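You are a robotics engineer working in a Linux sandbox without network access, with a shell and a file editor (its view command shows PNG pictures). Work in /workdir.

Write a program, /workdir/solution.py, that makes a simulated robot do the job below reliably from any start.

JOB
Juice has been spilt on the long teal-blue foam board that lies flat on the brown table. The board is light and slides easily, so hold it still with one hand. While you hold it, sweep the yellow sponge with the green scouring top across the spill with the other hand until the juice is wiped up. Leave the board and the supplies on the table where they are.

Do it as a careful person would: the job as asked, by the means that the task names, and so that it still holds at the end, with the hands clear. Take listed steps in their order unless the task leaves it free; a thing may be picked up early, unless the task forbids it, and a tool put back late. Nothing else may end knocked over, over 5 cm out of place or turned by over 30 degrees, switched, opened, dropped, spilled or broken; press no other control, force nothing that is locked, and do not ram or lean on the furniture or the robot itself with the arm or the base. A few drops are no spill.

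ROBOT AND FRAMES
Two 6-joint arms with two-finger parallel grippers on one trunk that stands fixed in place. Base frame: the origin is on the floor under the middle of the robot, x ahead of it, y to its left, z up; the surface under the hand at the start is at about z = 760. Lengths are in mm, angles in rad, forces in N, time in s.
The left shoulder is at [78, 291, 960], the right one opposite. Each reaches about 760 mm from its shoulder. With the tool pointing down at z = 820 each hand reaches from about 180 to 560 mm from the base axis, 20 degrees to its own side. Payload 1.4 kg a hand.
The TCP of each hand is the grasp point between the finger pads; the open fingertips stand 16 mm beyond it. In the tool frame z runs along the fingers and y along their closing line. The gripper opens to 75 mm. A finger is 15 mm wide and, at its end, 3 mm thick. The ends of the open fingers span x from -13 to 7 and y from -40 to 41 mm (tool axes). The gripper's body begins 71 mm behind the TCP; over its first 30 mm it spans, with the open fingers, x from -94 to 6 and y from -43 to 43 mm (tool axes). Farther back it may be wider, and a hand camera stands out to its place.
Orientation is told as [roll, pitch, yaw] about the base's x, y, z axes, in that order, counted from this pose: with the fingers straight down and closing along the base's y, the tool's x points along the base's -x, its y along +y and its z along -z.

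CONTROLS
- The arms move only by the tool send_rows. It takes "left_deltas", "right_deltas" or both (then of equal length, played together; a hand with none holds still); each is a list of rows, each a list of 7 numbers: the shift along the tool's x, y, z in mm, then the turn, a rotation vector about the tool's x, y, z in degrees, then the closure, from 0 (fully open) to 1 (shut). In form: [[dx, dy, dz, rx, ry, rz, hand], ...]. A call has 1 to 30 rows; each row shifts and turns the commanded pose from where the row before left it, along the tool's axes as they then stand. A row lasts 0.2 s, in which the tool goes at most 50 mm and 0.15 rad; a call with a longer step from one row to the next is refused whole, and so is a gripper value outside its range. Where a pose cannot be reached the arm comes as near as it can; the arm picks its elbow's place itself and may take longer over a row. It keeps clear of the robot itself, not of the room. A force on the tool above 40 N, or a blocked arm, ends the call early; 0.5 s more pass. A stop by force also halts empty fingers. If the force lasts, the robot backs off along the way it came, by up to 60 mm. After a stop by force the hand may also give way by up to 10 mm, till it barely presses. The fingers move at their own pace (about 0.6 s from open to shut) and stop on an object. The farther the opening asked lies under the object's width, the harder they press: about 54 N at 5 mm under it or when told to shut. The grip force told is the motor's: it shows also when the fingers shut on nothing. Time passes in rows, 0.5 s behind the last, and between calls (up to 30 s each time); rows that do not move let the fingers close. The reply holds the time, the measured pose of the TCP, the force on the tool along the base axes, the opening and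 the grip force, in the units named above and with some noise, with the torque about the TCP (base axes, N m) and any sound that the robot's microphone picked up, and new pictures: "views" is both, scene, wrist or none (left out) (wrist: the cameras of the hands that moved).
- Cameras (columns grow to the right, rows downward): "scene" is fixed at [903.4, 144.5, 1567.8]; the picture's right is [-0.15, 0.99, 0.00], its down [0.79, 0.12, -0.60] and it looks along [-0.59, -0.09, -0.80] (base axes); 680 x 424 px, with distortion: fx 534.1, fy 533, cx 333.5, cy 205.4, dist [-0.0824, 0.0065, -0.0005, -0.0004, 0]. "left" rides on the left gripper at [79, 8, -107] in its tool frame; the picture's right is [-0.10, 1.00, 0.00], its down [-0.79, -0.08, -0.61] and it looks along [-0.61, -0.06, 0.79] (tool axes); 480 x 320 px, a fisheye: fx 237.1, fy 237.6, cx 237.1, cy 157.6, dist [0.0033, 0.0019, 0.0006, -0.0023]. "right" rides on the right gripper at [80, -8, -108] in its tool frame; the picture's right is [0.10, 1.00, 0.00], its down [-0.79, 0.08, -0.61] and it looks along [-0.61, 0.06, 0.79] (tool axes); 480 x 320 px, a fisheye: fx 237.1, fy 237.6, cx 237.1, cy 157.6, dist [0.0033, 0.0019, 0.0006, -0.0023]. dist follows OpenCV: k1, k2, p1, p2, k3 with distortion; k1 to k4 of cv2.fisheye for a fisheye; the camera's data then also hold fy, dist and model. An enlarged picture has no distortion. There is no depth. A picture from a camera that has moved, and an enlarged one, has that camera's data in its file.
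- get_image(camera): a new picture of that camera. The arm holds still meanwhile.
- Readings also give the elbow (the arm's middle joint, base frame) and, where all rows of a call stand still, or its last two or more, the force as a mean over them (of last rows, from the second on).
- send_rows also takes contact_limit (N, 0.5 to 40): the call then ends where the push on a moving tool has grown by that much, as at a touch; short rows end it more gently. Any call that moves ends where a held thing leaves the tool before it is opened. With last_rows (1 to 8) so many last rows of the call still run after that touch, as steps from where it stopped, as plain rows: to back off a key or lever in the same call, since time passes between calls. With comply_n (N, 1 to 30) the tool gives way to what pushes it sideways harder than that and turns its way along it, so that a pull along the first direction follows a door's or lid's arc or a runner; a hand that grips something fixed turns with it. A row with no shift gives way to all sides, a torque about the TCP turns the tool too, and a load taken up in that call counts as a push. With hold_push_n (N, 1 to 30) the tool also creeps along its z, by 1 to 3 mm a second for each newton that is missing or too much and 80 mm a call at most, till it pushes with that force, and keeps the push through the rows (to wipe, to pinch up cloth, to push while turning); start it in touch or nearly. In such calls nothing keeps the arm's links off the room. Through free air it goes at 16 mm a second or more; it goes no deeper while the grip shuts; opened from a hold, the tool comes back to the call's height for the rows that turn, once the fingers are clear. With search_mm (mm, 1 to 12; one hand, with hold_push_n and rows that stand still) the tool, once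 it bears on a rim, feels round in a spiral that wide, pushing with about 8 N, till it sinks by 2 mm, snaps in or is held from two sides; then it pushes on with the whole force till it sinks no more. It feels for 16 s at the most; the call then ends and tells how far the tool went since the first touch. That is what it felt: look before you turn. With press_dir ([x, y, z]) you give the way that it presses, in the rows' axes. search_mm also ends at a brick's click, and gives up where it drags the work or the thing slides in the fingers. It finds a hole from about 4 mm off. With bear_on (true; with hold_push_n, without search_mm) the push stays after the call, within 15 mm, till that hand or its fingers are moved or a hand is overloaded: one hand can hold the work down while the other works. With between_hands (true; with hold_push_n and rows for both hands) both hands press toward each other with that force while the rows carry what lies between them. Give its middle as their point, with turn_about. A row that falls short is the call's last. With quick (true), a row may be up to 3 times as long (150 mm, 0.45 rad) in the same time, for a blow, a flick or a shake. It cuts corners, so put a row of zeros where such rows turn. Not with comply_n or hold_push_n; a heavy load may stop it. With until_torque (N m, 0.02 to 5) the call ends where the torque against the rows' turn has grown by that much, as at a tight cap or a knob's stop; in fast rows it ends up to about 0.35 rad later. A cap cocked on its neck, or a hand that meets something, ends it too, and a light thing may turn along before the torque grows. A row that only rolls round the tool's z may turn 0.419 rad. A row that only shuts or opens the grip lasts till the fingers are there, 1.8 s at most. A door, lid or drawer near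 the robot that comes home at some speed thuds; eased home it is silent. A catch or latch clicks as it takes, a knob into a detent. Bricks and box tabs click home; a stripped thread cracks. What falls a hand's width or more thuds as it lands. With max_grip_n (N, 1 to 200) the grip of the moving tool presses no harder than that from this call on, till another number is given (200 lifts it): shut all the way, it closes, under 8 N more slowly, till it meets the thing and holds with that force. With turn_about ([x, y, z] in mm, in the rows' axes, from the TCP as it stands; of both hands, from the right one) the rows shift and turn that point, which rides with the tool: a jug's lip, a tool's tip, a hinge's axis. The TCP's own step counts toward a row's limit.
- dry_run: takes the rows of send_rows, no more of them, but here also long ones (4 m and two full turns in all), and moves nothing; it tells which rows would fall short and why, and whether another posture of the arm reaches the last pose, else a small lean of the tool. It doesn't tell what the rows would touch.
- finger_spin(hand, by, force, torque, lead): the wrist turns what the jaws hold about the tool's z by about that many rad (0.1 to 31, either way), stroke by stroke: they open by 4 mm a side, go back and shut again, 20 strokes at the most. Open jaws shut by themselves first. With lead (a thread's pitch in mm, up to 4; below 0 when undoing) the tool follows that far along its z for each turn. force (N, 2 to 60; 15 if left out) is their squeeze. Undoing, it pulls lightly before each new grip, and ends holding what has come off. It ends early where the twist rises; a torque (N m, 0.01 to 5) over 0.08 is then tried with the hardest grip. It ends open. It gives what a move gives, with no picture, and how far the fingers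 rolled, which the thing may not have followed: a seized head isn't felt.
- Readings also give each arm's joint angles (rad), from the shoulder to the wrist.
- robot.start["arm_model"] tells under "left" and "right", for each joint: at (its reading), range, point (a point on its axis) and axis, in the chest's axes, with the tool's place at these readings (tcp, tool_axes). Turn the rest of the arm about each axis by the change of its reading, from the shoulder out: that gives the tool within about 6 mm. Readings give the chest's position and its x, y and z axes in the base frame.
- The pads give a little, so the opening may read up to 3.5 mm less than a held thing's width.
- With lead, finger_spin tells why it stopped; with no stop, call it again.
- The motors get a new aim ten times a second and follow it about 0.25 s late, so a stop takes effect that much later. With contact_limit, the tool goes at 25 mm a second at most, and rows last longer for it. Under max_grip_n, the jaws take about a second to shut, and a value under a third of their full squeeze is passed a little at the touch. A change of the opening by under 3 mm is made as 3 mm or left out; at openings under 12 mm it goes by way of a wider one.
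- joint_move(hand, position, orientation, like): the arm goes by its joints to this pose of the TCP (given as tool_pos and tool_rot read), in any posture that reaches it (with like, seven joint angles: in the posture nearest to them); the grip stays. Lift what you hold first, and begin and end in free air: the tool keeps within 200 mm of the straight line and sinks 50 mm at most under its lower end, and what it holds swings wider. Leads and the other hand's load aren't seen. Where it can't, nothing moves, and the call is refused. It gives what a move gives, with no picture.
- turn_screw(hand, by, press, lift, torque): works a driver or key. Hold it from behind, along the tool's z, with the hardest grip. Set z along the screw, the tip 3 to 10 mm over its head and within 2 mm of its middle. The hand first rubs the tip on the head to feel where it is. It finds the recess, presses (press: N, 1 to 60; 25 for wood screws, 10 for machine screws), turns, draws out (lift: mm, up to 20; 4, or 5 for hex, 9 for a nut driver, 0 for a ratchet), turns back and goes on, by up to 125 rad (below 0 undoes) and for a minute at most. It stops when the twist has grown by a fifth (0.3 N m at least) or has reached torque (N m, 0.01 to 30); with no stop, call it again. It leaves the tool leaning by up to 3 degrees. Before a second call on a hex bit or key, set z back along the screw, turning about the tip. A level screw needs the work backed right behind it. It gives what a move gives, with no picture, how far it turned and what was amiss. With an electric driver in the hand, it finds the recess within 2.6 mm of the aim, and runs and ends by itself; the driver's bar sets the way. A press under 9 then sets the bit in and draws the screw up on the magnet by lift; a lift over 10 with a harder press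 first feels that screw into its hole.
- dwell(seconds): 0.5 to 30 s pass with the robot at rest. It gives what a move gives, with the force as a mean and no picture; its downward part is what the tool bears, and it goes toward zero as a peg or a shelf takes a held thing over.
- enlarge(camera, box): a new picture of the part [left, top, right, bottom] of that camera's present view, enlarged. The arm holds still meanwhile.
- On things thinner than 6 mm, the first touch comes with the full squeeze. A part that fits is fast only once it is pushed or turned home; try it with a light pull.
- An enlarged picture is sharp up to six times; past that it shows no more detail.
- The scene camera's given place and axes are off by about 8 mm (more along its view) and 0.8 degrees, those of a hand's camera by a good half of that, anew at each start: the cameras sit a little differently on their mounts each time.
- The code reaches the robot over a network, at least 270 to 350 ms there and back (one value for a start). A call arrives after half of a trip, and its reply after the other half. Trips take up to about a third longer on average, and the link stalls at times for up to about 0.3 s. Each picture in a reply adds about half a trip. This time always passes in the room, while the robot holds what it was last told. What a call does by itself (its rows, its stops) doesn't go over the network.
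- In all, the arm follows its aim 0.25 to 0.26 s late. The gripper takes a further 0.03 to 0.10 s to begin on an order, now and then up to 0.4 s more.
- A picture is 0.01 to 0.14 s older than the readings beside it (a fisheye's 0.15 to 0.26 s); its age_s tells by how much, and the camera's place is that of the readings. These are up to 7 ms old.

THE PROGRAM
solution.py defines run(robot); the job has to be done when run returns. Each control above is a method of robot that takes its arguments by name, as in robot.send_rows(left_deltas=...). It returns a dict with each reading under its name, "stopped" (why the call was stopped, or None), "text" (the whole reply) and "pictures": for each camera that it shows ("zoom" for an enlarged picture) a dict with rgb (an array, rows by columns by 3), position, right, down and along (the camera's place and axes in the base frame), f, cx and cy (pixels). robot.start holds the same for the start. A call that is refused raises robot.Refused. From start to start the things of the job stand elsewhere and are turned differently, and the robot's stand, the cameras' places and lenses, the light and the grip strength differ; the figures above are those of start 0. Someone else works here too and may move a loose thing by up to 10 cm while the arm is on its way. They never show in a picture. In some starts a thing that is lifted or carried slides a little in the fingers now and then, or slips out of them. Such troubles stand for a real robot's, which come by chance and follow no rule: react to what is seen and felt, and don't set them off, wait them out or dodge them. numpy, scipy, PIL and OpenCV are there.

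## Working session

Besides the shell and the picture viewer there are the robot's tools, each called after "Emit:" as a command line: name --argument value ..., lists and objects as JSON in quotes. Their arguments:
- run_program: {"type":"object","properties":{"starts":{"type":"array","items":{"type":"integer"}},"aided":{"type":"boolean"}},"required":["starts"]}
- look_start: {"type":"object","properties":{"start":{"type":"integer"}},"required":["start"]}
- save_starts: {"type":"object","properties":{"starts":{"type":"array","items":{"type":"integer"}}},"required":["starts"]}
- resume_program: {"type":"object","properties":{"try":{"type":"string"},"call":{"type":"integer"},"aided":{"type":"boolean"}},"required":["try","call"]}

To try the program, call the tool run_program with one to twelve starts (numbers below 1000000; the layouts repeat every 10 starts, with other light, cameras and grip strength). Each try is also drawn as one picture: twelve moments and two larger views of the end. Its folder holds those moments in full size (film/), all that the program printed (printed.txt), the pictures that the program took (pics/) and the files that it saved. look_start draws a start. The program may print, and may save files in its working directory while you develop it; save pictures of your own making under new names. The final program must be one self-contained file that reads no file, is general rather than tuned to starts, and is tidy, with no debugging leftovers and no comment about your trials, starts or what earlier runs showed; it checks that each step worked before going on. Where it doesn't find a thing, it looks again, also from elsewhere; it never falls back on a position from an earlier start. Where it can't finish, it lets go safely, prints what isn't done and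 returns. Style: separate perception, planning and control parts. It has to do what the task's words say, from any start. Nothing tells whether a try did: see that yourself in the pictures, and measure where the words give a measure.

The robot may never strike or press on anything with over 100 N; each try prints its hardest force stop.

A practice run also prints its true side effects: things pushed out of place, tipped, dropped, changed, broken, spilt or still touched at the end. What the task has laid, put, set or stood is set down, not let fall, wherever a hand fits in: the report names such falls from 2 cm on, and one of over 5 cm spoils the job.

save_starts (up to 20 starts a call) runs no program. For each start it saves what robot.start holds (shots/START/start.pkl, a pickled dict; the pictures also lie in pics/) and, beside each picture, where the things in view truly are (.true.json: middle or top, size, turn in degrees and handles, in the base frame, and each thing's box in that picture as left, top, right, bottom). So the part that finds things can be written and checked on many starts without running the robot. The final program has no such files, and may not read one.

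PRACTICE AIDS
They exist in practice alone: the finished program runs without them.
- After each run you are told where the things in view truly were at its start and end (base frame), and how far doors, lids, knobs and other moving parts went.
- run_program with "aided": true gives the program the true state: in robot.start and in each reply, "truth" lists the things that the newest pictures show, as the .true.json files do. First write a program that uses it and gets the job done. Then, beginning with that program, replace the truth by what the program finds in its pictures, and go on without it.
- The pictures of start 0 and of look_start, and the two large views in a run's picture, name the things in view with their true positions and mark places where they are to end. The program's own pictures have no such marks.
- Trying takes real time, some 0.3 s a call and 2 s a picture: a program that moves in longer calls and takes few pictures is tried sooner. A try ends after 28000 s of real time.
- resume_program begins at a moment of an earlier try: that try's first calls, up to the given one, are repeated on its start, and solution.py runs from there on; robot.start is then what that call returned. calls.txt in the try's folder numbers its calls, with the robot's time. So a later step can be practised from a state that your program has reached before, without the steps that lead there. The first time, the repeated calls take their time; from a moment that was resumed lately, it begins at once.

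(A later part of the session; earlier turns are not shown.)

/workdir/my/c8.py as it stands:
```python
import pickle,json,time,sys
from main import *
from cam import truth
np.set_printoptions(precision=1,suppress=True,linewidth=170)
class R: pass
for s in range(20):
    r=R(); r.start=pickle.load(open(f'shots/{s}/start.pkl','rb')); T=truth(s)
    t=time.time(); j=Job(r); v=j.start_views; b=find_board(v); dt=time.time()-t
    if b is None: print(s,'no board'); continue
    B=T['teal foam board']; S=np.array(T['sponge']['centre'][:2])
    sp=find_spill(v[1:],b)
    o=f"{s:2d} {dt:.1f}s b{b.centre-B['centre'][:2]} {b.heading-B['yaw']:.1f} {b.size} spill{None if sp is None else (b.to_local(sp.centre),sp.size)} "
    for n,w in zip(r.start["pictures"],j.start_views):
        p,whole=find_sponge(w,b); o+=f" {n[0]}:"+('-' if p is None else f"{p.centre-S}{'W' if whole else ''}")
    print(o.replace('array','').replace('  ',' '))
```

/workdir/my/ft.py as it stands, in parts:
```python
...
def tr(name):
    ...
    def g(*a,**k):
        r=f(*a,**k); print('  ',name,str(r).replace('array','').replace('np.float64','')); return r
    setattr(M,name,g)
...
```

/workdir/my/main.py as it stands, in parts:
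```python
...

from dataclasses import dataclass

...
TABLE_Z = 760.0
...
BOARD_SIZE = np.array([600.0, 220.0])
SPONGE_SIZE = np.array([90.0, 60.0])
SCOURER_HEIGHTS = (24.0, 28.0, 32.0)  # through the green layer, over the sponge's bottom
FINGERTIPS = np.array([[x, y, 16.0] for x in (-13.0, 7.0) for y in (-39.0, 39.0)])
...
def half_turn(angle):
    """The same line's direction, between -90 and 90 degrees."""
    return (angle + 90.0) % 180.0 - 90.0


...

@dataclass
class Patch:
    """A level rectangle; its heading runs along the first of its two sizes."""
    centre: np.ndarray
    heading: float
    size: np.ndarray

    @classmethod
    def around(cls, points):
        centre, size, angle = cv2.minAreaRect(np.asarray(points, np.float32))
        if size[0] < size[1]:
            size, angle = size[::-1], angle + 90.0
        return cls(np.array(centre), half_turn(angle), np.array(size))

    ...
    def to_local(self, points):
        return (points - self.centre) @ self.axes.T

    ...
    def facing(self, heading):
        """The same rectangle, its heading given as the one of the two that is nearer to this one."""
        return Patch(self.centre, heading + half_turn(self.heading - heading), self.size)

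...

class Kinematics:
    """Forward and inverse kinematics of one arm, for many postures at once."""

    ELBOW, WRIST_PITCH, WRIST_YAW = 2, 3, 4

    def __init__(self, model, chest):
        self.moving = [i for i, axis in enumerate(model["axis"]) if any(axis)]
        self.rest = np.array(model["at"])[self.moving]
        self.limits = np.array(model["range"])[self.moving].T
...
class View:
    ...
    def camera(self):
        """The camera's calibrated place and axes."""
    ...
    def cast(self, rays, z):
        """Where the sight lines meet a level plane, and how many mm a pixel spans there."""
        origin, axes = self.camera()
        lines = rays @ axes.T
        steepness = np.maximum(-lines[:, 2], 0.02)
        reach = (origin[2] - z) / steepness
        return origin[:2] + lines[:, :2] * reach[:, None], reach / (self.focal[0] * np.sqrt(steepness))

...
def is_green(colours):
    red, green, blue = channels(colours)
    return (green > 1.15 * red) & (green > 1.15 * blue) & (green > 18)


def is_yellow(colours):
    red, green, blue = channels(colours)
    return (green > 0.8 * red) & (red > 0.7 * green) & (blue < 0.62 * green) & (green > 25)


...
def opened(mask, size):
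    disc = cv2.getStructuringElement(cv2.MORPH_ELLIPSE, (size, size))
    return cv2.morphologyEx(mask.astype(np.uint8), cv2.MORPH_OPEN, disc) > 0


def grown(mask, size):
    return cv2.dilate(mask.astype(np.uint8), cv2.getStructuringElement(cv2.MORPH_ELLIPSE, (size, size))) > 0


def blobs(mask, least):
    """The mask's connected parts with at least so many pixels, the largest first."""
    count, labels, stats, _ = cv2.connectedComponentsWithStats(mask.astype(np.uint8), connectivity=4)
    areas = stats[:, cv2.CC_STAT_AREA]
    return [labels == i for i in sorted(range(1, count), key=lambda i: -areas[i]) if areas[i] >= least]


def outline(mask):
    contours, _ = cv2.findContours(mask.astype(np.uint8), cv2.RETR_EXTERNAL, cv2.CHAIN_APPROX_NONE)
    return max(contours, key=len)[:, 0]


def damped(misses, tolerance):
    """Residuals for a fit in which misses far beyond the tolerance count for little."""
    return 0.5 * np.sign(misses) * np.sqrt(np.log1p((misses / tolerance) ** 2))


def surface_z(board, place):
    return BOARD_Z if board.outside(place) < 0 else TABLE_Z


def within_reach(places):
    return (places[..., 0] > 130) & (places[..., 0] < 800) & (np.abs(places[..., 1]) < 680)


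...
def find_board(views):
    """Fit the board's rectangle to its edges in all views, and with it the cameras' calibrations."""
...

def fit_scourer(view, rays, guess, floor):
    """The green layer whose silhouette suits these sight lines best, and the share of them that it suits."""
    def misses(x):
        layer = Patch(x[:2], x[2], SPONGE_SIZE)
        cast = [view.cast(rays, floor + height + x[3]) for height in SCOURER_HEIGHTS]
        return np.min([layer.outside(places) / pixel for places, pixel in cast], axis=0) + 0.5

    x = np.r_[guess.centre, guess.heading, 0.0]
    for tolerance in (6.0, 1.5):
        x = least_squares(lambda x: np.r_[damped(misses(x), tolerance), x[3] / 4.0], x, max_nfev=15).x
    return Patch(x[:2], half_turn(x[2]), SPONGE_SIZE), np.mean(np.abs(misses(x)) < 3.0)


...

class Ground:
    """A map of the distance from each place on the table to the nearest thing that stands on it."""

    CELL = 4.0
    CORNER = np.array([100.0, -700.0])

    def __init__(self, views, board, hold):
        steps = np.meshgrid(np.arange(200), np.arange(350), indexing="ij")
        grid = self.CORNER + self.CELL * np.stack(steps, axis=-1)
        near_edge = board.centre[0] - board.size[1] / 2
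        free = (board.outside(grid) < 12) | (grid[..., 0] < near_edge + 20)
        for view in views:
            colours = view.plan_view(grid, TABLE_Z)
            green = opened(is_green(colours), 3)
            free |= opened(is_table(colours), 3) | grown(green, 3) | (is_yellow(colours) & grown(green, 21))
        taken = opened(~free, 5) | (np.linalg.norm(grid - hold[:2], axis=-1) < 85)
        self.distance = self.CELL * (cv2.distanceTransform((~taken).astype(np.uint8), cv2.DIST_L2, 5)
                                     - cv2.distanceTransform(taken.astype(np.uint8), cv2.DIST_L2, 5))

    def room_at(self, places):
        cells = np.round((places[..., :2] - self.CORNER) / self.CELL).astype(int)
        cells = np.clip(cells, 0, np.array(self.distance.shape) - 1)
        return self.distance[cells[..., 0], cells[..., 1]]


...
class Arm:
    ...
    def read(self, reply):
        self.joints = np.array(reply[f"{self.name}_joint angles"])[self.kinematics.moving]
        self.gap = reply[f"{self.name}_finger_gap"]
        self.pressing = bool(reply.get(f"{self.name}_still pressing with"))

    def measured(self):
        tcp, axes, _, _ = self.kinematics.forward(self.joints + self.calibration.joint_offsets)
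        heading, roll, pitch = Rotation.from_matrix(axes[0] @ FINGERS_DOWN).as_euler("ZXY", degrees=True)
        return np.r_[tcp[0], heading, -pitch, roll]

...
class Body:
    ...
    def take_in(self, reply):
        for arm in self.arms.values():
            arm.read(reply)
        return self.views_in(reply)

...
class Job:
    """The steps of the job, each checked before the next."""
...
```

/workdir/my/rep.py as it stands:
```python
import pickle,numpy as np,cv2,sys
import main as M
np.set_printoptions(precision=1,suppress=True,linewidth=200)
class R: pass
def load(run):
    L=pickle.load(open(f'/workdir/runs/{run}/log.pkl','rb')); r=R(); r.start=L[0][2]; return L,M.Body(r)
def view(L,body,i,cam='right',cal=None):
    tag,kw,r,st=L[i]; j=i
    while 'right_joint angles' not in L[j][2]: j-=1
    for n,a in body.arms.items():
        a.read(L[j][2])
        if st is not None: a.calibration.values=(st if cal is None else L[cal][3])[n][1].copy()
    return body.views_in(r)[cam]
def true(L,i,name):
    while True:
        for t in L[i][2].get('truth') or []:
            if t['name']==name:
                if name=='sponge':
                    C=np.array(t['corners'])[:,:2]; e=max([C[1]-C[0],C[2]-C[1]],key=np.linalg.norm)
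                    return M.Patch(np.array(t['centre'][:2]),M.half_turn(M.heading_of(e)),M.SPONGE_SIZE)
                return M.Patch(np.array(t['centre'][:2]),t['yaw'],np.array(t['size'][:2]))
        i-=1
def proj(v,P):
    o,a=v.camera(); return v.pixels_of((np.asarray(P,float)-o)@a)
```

View /workdir/my/a.png

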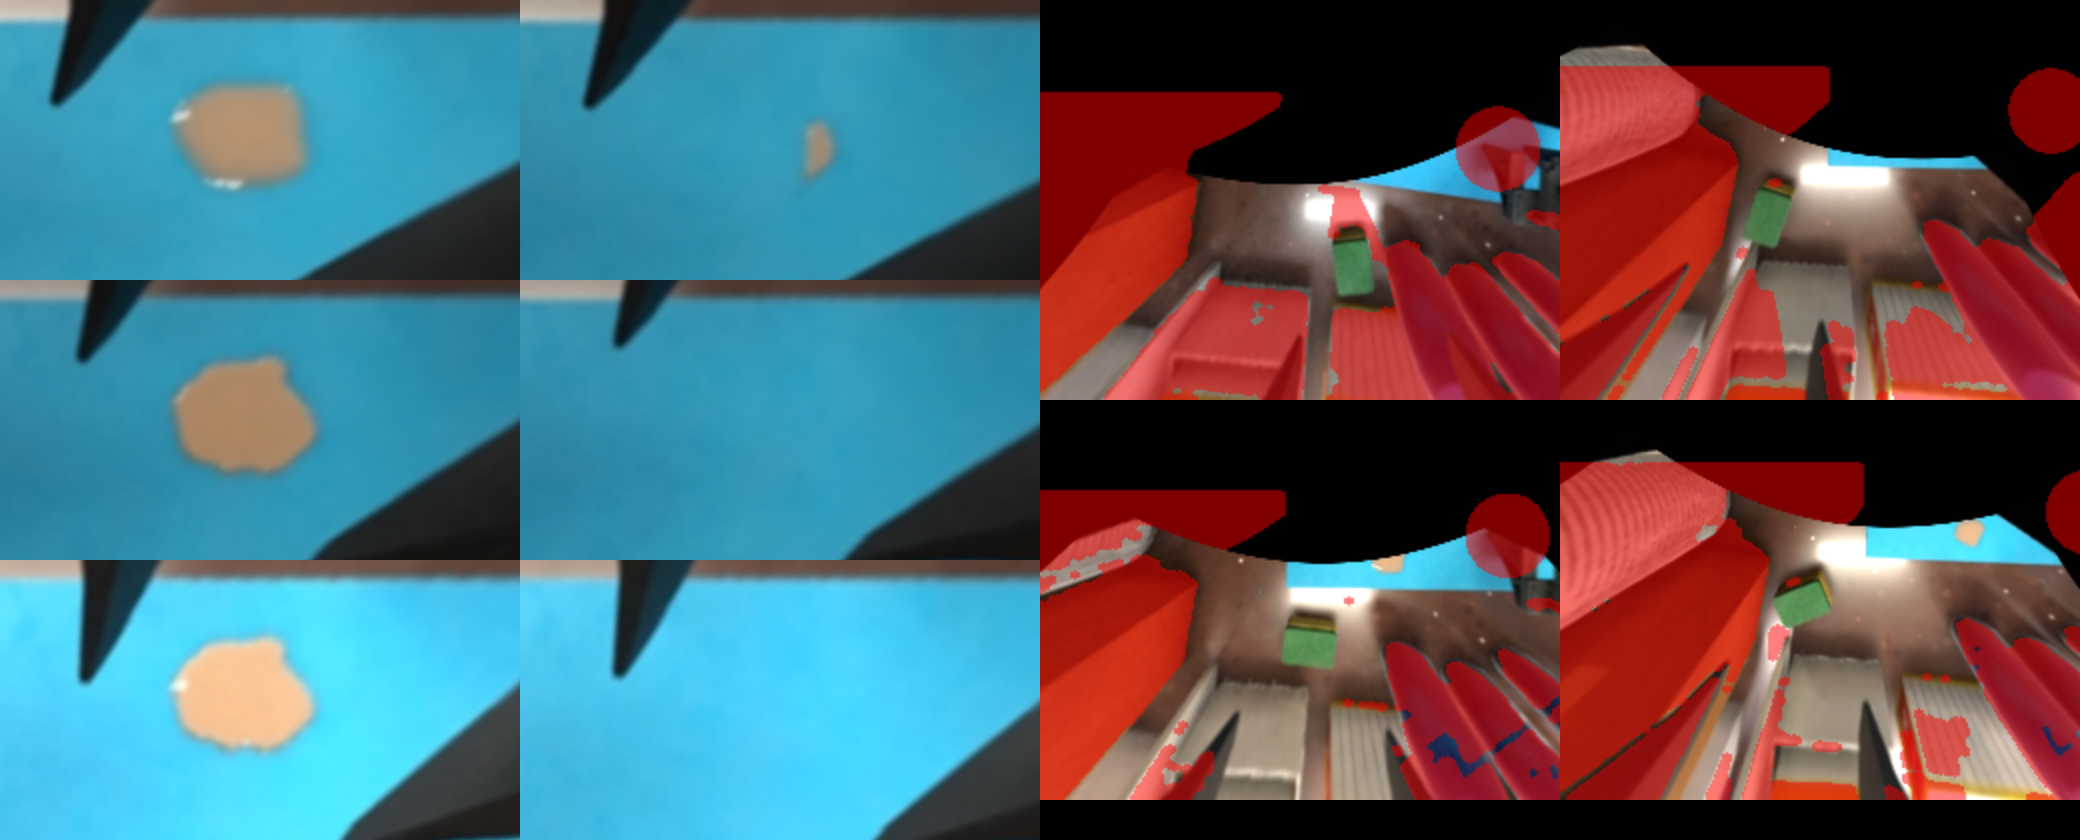

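```bash
cd /workdir; cp my/main.py my/main_v1.py; python3 - <<'E'
s=open('/workdir/my/main.py').read()
s=s.replace('''SPONGE_SIZE = np.array([90.0, 60.0])
SCOURER_HEIGHTS = (24.0, 28.0, 32.0)  # through the green layer, over the sponge's bottom''','''SPONGE_SIZE = np.array([93.0, 63.0])
SPONGE_HEIGHT = 32.0
SPONGE_CORNER = 8.0     # radius
SCOURER_THICKNESS = 6.0''')
s=s.replace('''class Kinematics:''','''@dataclass
class Sponge(Patch):
    """The sponge's green top, at the height that it was seen at."""
    top: float = TABLE_Z + SPONGE_HEIGHT


class Kinematics:''')
s=s.replace('''        return Patch(self.centre, heading + half_turn(self.heading - heading), self.size)''','''        return replace(self, heading=heading + half_turn(self.heading - heading))''')
s=s.replace("from dataclasses import dataclass","from dataclasses import dataclass, replace")
s=s.replace('''    return (green > 1.15 * red) & (green > 1.15 * blue) & (green > 18)''','''    return (green > 1.12 * red) & (green > 1.12 * blue) & (green > np.maximum(red, blue) + 4)''')
s=s.replace('''    return (green > 0.8 * red) & (red > 0.7 * green) & (blue < 0.62 * green) & (green > 25)''','''    return (green > 0.72 * red) & (red > 0.7 * green) & (blue < 0.65 * green) & (green > 20)''')
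a=s.index('def fit_scourer('); b=s.index('class Ground:')
s=s[:a]+'''def fit_scourer(view, rays, guess):
    """The green layer whose silhouette suits these sight lines best, its slant, and the share of lines it suits."""
    origin, axes = view.camera()

    def misses(x):
        turn = Rotation.from_euler("ZYX", x[3:], degrees=True).as_matrix()
        eye, lines = (origin - x[:3]) @ turn, rays @ axes.T @ turn
        steepness = np.maximum(-lines[:, 2], 0.02)
        reach = (eye[2] + np.linspace(0.0, SCOURER_THICKNESS, 4)[:, None]) / steepness
        beyond = np.abs(eye[:2] + lines[:, :2] * reach[..., None]) - SPONGE_SIZE / 2 + SPONGE_CORNER
        outside = np.linalg.norm(np.maximum(beyond, 0), axis=-1) + np.minimum(beyond.max(axis=-1), 0) - SPONGE_CORNER
        return (outside * view.focal[0] * np.sqrt(steepness) / reach).min(axis=0) + 0.5

    def cost(x, tolerance):
        return np.r_[damped(misses(x), tolerance), (x[2] - guess.top) / 4.0, x[4:] / 2.0]

    x = np.r_[guess.centre, guess.top, guess.heading, 0.0, 0.0]
    for tolerance in (6.0, 1.5):
        x = least_squares(cost, x, args=(tolerance,), max_nfev=25).x
    return Sponge(x[:2], half_turn(x[3]), SPONGE_SIZE, x[2]), np.hypot(*x[4:]), np.mean(np.abs(misses(x)) < 3.0)


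def find_sponge(view, board, expected=None):
    """The green top, next to yellow, that is most like the sponge's, and whether it shows whole and lies flat."""
    yellow = opened(is_yellow(view.colours), 2)
    found = []
    for blob in blobs(opened(is_green(view.colours), 3), 60):
        pixels = outline(blob)
        rays = view.rays(pixels[::max(1, len(pixels) // 100)])
        places, _ = view.cast(rays, TABLE_Z + SPONGE_HEIGHT)
        rough = Patch.around(places)
        if not (grown(blob, 11) & yellow).any() or not within_reach(rough.centre):
            continue
        guesses = [Sponge(rough.centre, rough.heading, SPONGE_SIZE, surface_z(board, rough.centre) + SPONGE_HEIGHT)]
        if expected is not None and expected.outside(rough.centre) < 30:
            guesses.append(replace(expected, top=guesses[0].top))
        for guess in guesses:
            sponge, slant, share = fit_scourer(view, rays, guess)
            filled = cv2.contourArea(view.cast(rays, sponge.top)[0].astype(np.float32)) / SPONGE_SIZE.prod()
            if 0.15 < filled < 1.8:
                whole = share > 0.8 and filled > 0.85 and slant < 10 and abs(sponge.top - guess.top) < 15
                found.append((whole + share * min(filled, 1.0), sponge, whole))
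    return max(found, key=lambda item: item[0])[1:] if found else (None, False)


'''+s[b:]
open('/workdir/my/main.py','w').write(s)
E
cat > my/c14.py <<'E'
from rep import *
f=M.fit_scourer
def g(*a):
    r=f(*a); g.last=r; return r
M.fit_scourer=g
touch={0:2.3,1:-.6,3:-1.2,9:1.5,5:-1.8,6:1.1}
for s,ii in ((0,(5,6,7,15,17,18)),(1,(5,6,15)),(3,(5,6,15)),(9,(5,6,15)),(5,(5,6)),(6,(5,6))):
    L,b=load(f'007_start{s}')
    for i in ii:
        v=view(L,b,i,cal=6); B=true(L,0,'teal foam board'); S=true(L,i,'sponge'); sp,w=M.find_sponge(v,B)
        if sp is None: print(s,i,None); continue
        print(s,i,w,'loc',S.to_local(sp.centre),f'h{M.half_turn(sp.heading-S.heading):.1f} top {sp.top-792:.1f} touch {touch[s]} slant {g.last[1]:.1f} share {g.last[2]:.2f}')
for run in ('003_start2','004_start2'):
    L=pickle.load(open(f'runs/{run}/log.pkl','rb')); r=R(); r.start=L[0][1]; j=M.Job(r); B=M.find_board(j.start_views)
    for tag,r in L[1:9]:
        if 'right' in r['pictures']:
            v=j.body.take_in(r)['right']; sp,w=M.find_sponge(v,B,M.Sponge(np.array([554.,-139]),-41,M.SPONGE_SIZE)); print(run,tag,w,sp,g.last[1:],j.wiper.measured())
E
python3 my/c14.py | sed 's/np.float64//g;s/array//g'; python3 my/c8.py | sed 's/spill.*) s:/ s:/'
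```

```text
0 5 True loc [-7.4 -2.4] h-2.1 top 5.4 touch 2.3 slant 1.0 share 1.00
0 6 True loc [-7.6  2.9] h-1.8 top 4.0 touch 2.3 slant 0.7 share 0.99
0 7 True loc [-7.6  0.5] h-1.7 top 4.2 touch 2.3 slant 0.9 share 1.00
0 15 False loc [-22.6  -5.6] h16.5 top 6.5 touch 2.3 slant 3.7 share 0.34
0 17 False loc [-2.5 38.6] h-2.7 top 1.7 touch 2.3 slant 1.7 share 0.69
0 18 False loc [ 0.  39.5] h-3.9 top 1.5 touch 2.3 slant 1.5 share 0.53
1 5 True loc [  1.2 -17.4] h-1.5 top 2.6 touch -0.6 slant 0.3 share 1.00
1 6 True loc [ -3.6 -14.8] h-1.1 top 0.6 touch -0.6 slant 0.3 share 1.00
1 15 True loc [ -4.3 -12. ] h-0.5 top 0.4 touch -0.6 slant 0.2 share 1.00
3 5 True loc [ 3.1 -5.3] h-0.4 top 1.1 touch -1.2 slant 0.4 share 1.00
3 6 True loc [-5.6 -8.7] h-0.5 top 3.9 touch -1.2 slant 0.6 share 1.00
3 15 True loc [-7.4 -7. ] h0.4 top 3.6 touch -1.2 slant 0.5 share 1.00
9 5 True loc [ -3.2 -14.1] h-1.2 top 1.7 touch 1.5 slant 0.9 share 1.00
9 6 True loc [ 0.8 -6.9] h-1.2 top 2.8 touch 1.5 slant 1.5 share 1.00
9 15 True loc [ 0.4 -7. ] h-1.2 top 4.4 touch 1.5 slant 1.4 share 1.00
5 5 True loc [-10.9   6.4] h-0.4 top 0.3 touch -1.8 slant 1.0 share 1.00
5 6 True loc [-8.1  5.4] h-0.1 top -1.8 touch -1.8 slant 0.5 share 1.00
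6 5 True loc [ 4.1 -6.6] h-0.7 top -3.2 touch 1.1 slant 2.0 share 1.00
6 6 True loc [ 4.8 -3.6] h-0.5 top 1.5 touch 1.1 slant 1.5 share 1.00
003_start2 look True Sponge(centre=([ 565. , -141.4]), heading=(-41.73062558243602), size=([93., 63.]), top=(794.2297382790878)) ((1.4322296127703928), (1.0)) [ 398.3 -150.9 1001.1    2.2   24.8   -2.1]
003_start2 pre True Sponge(centre=([ 561.8, -145.7]), heading=(-40.876138876108364), size=([93., 63.]), top=(799.6437573628676)) ((1.2244710184923433), (1.0)) [ 544.5 -125.8  904.7  -38.4   26.3   -0.5]
003_start2 pre2 True Sponge(centre=([ 562.2, -145.1]), heading=(-40.847822860269815), size=([93., 63.]), top=(798.2120246113744)) ((0.7846354945885743), (1.0)) [ 556.4 -134.7  843.8  -38.9   26.7   -0.2]
003_start2 down True Sponge(centre=([ 562.2, -144.6]), heading=(-40.918906580690766), size=([93., 63.]), top=(797.146069091534)) ((0.48416130841797783), (1.0)) [ 558.2 -136.4  793.2  -38.8   26.6   -0.5]
003_start2 grip False Sponge(centre=([ 565.9, -148.6]), heading=(-51.19271001404873), size=([93., 63.]), top=(792.9088642467495)) ((1.69470185599694), (0.5545454545454546)) [ 560.5 -136.4  796.6  -38.8   27.2   -0.2]
004_start2 down True Sponge(centre=([ 562.6, -144.6]), heading=(-41.47317607750835), size=([93., 63.]), top=(797.4868906968943)) ((0.26075643996423153), (1.0)) [ 556.8 -136.1  790.8  -39.1   31.7   -0.7]
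004_start2 grip False Sponge(centre=([ 568.2, -146. ]), heading=(-41.768246114548944), size=([93., 63.]), top=(795.0505895311496)) ((1.282936552404236), (0.6880733944954128)) [ 558.  -137.2  789.1  -39.    32.    -0.6]
 0 0.3s b[10.8 1.3] 0.3 [599.9 220. ]  s:[11.1 0.9]W r:[14.3 0.6]W l:-
 1 0.4s b[ 1.4 -5.7] -0.1 [597.4 218.1]  s:[-1.4 -5.7]W r:[ 6.4 -0.8] l:[ 3.8 -11.4]W
 2 0.3s b[ 4.1 -0.9] 0.1 [599.9 218.5]  s:[ 3.9 -0.6]W r:[ 4.9 -1.9]W l:[ 6.2 -2.2]
 3 0.3s b[0.7 4.8] 0.7 [599. 219.9]  s:[3.6 6.6]W r:[8.8 7.4] l:[4.8 4.5]W
 4 0.3s b[3. 2.1] 0.4 [599.8 219.9]  s:[1.4 2.4]W r:[8.7 4.5]W l:-
 5 0.3s b[ 0.5 -1.9] -0.2 [599.7 219.2]  s:[-1.4 -2.7]W r:[ 1.6 -3.5]W l:[ 5.8 -10.2]W
 6 0.3s b[5.9 3.7] -0.3 [599.2 219.6]  s:[2.6 4.3] r:[ -3.1 -10.1] l:[6. 3.6]W
 7 0.3s b[4. 0.8] 0.3 [598.8 219.3]  s:[4.9 2.2]W r:[42.4 41. ] l:[ 9.6 -4.2]W
 8 0.3s b[ 6.5 -3.7] 0.0 [599.9 219.5]  s:[ 5.6 -4.1]W r:[ 7.6 -5. ]W l:[10.8 -7.8]
 9 0.3s b[ 5.9 -4.6] -0.0 [598.4 219.2]  s:[ 1.5 -3.3]W r:[ 7.2 -4.7]W l:[12.5 -4.9]
10 0.3s b[3.1 0. ] 0.2 [599.2 219.6]  s:[ 0. -1.1] r:[ 7.9 -0.2]W l:[ 6.3 -6.9]
11 0.3s b[-2.4 2.3] 0.1 [599.6 218.1]  s:[-2.8 2.7]W r:[ 9. 44.4] l:[ 0.7 -4.4]W
12 0.3s b[4.3 3. ] 0.6 [602.1 219.1]  s:[10.2 -0.1]W r:[7.8 2.9]W l:[7.1 2.1]
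13 0.4s b[1.2 6.8] 0.7 [599.6 219.6]  s:[6.1 2.5]W r:- l:[ 1.2 -1.4]
14 0.3s b[1.2 4.8] -0.4 [599.6 219.2]  s:[0.1 4.3]W r:[2.7 2.7]W l:[ 5.5 33.1]
15 0.3s b[-4.3 -3.1] 0.6 [600.3 219.4]  s:[-2.2 -2.7]W r:[-0.4 -2.7]W l:[ 2.9 -7.8]
16 0.3s b[ 7.5 -1.7] -0.0 [600.6 220.9]  s:[ 9.8 -3.5]W r:[-24.7 -50. ] l:[10.8 -4.6]W
17 0.3s b[-3.4 -2.3] 0.9 [601.6 220.4]  s:[ 1.8 -2.8]W r:[26.5 2.2] l:[ 5.7 -9. ]W
18 0.3s b[0.3 2. ] 0.2 [600.2 219.2]  s:[-0. -0.1]W r:[3.1 1.5]W l:[ 9.3 -6.1]
19 0.3s b[-0. -2.9] 0.7 [600.4 220.9] spillNone s:[ 2.5 -1.3]W r:[ 6.1 -1. ]W l:[20.9 45.8]
```

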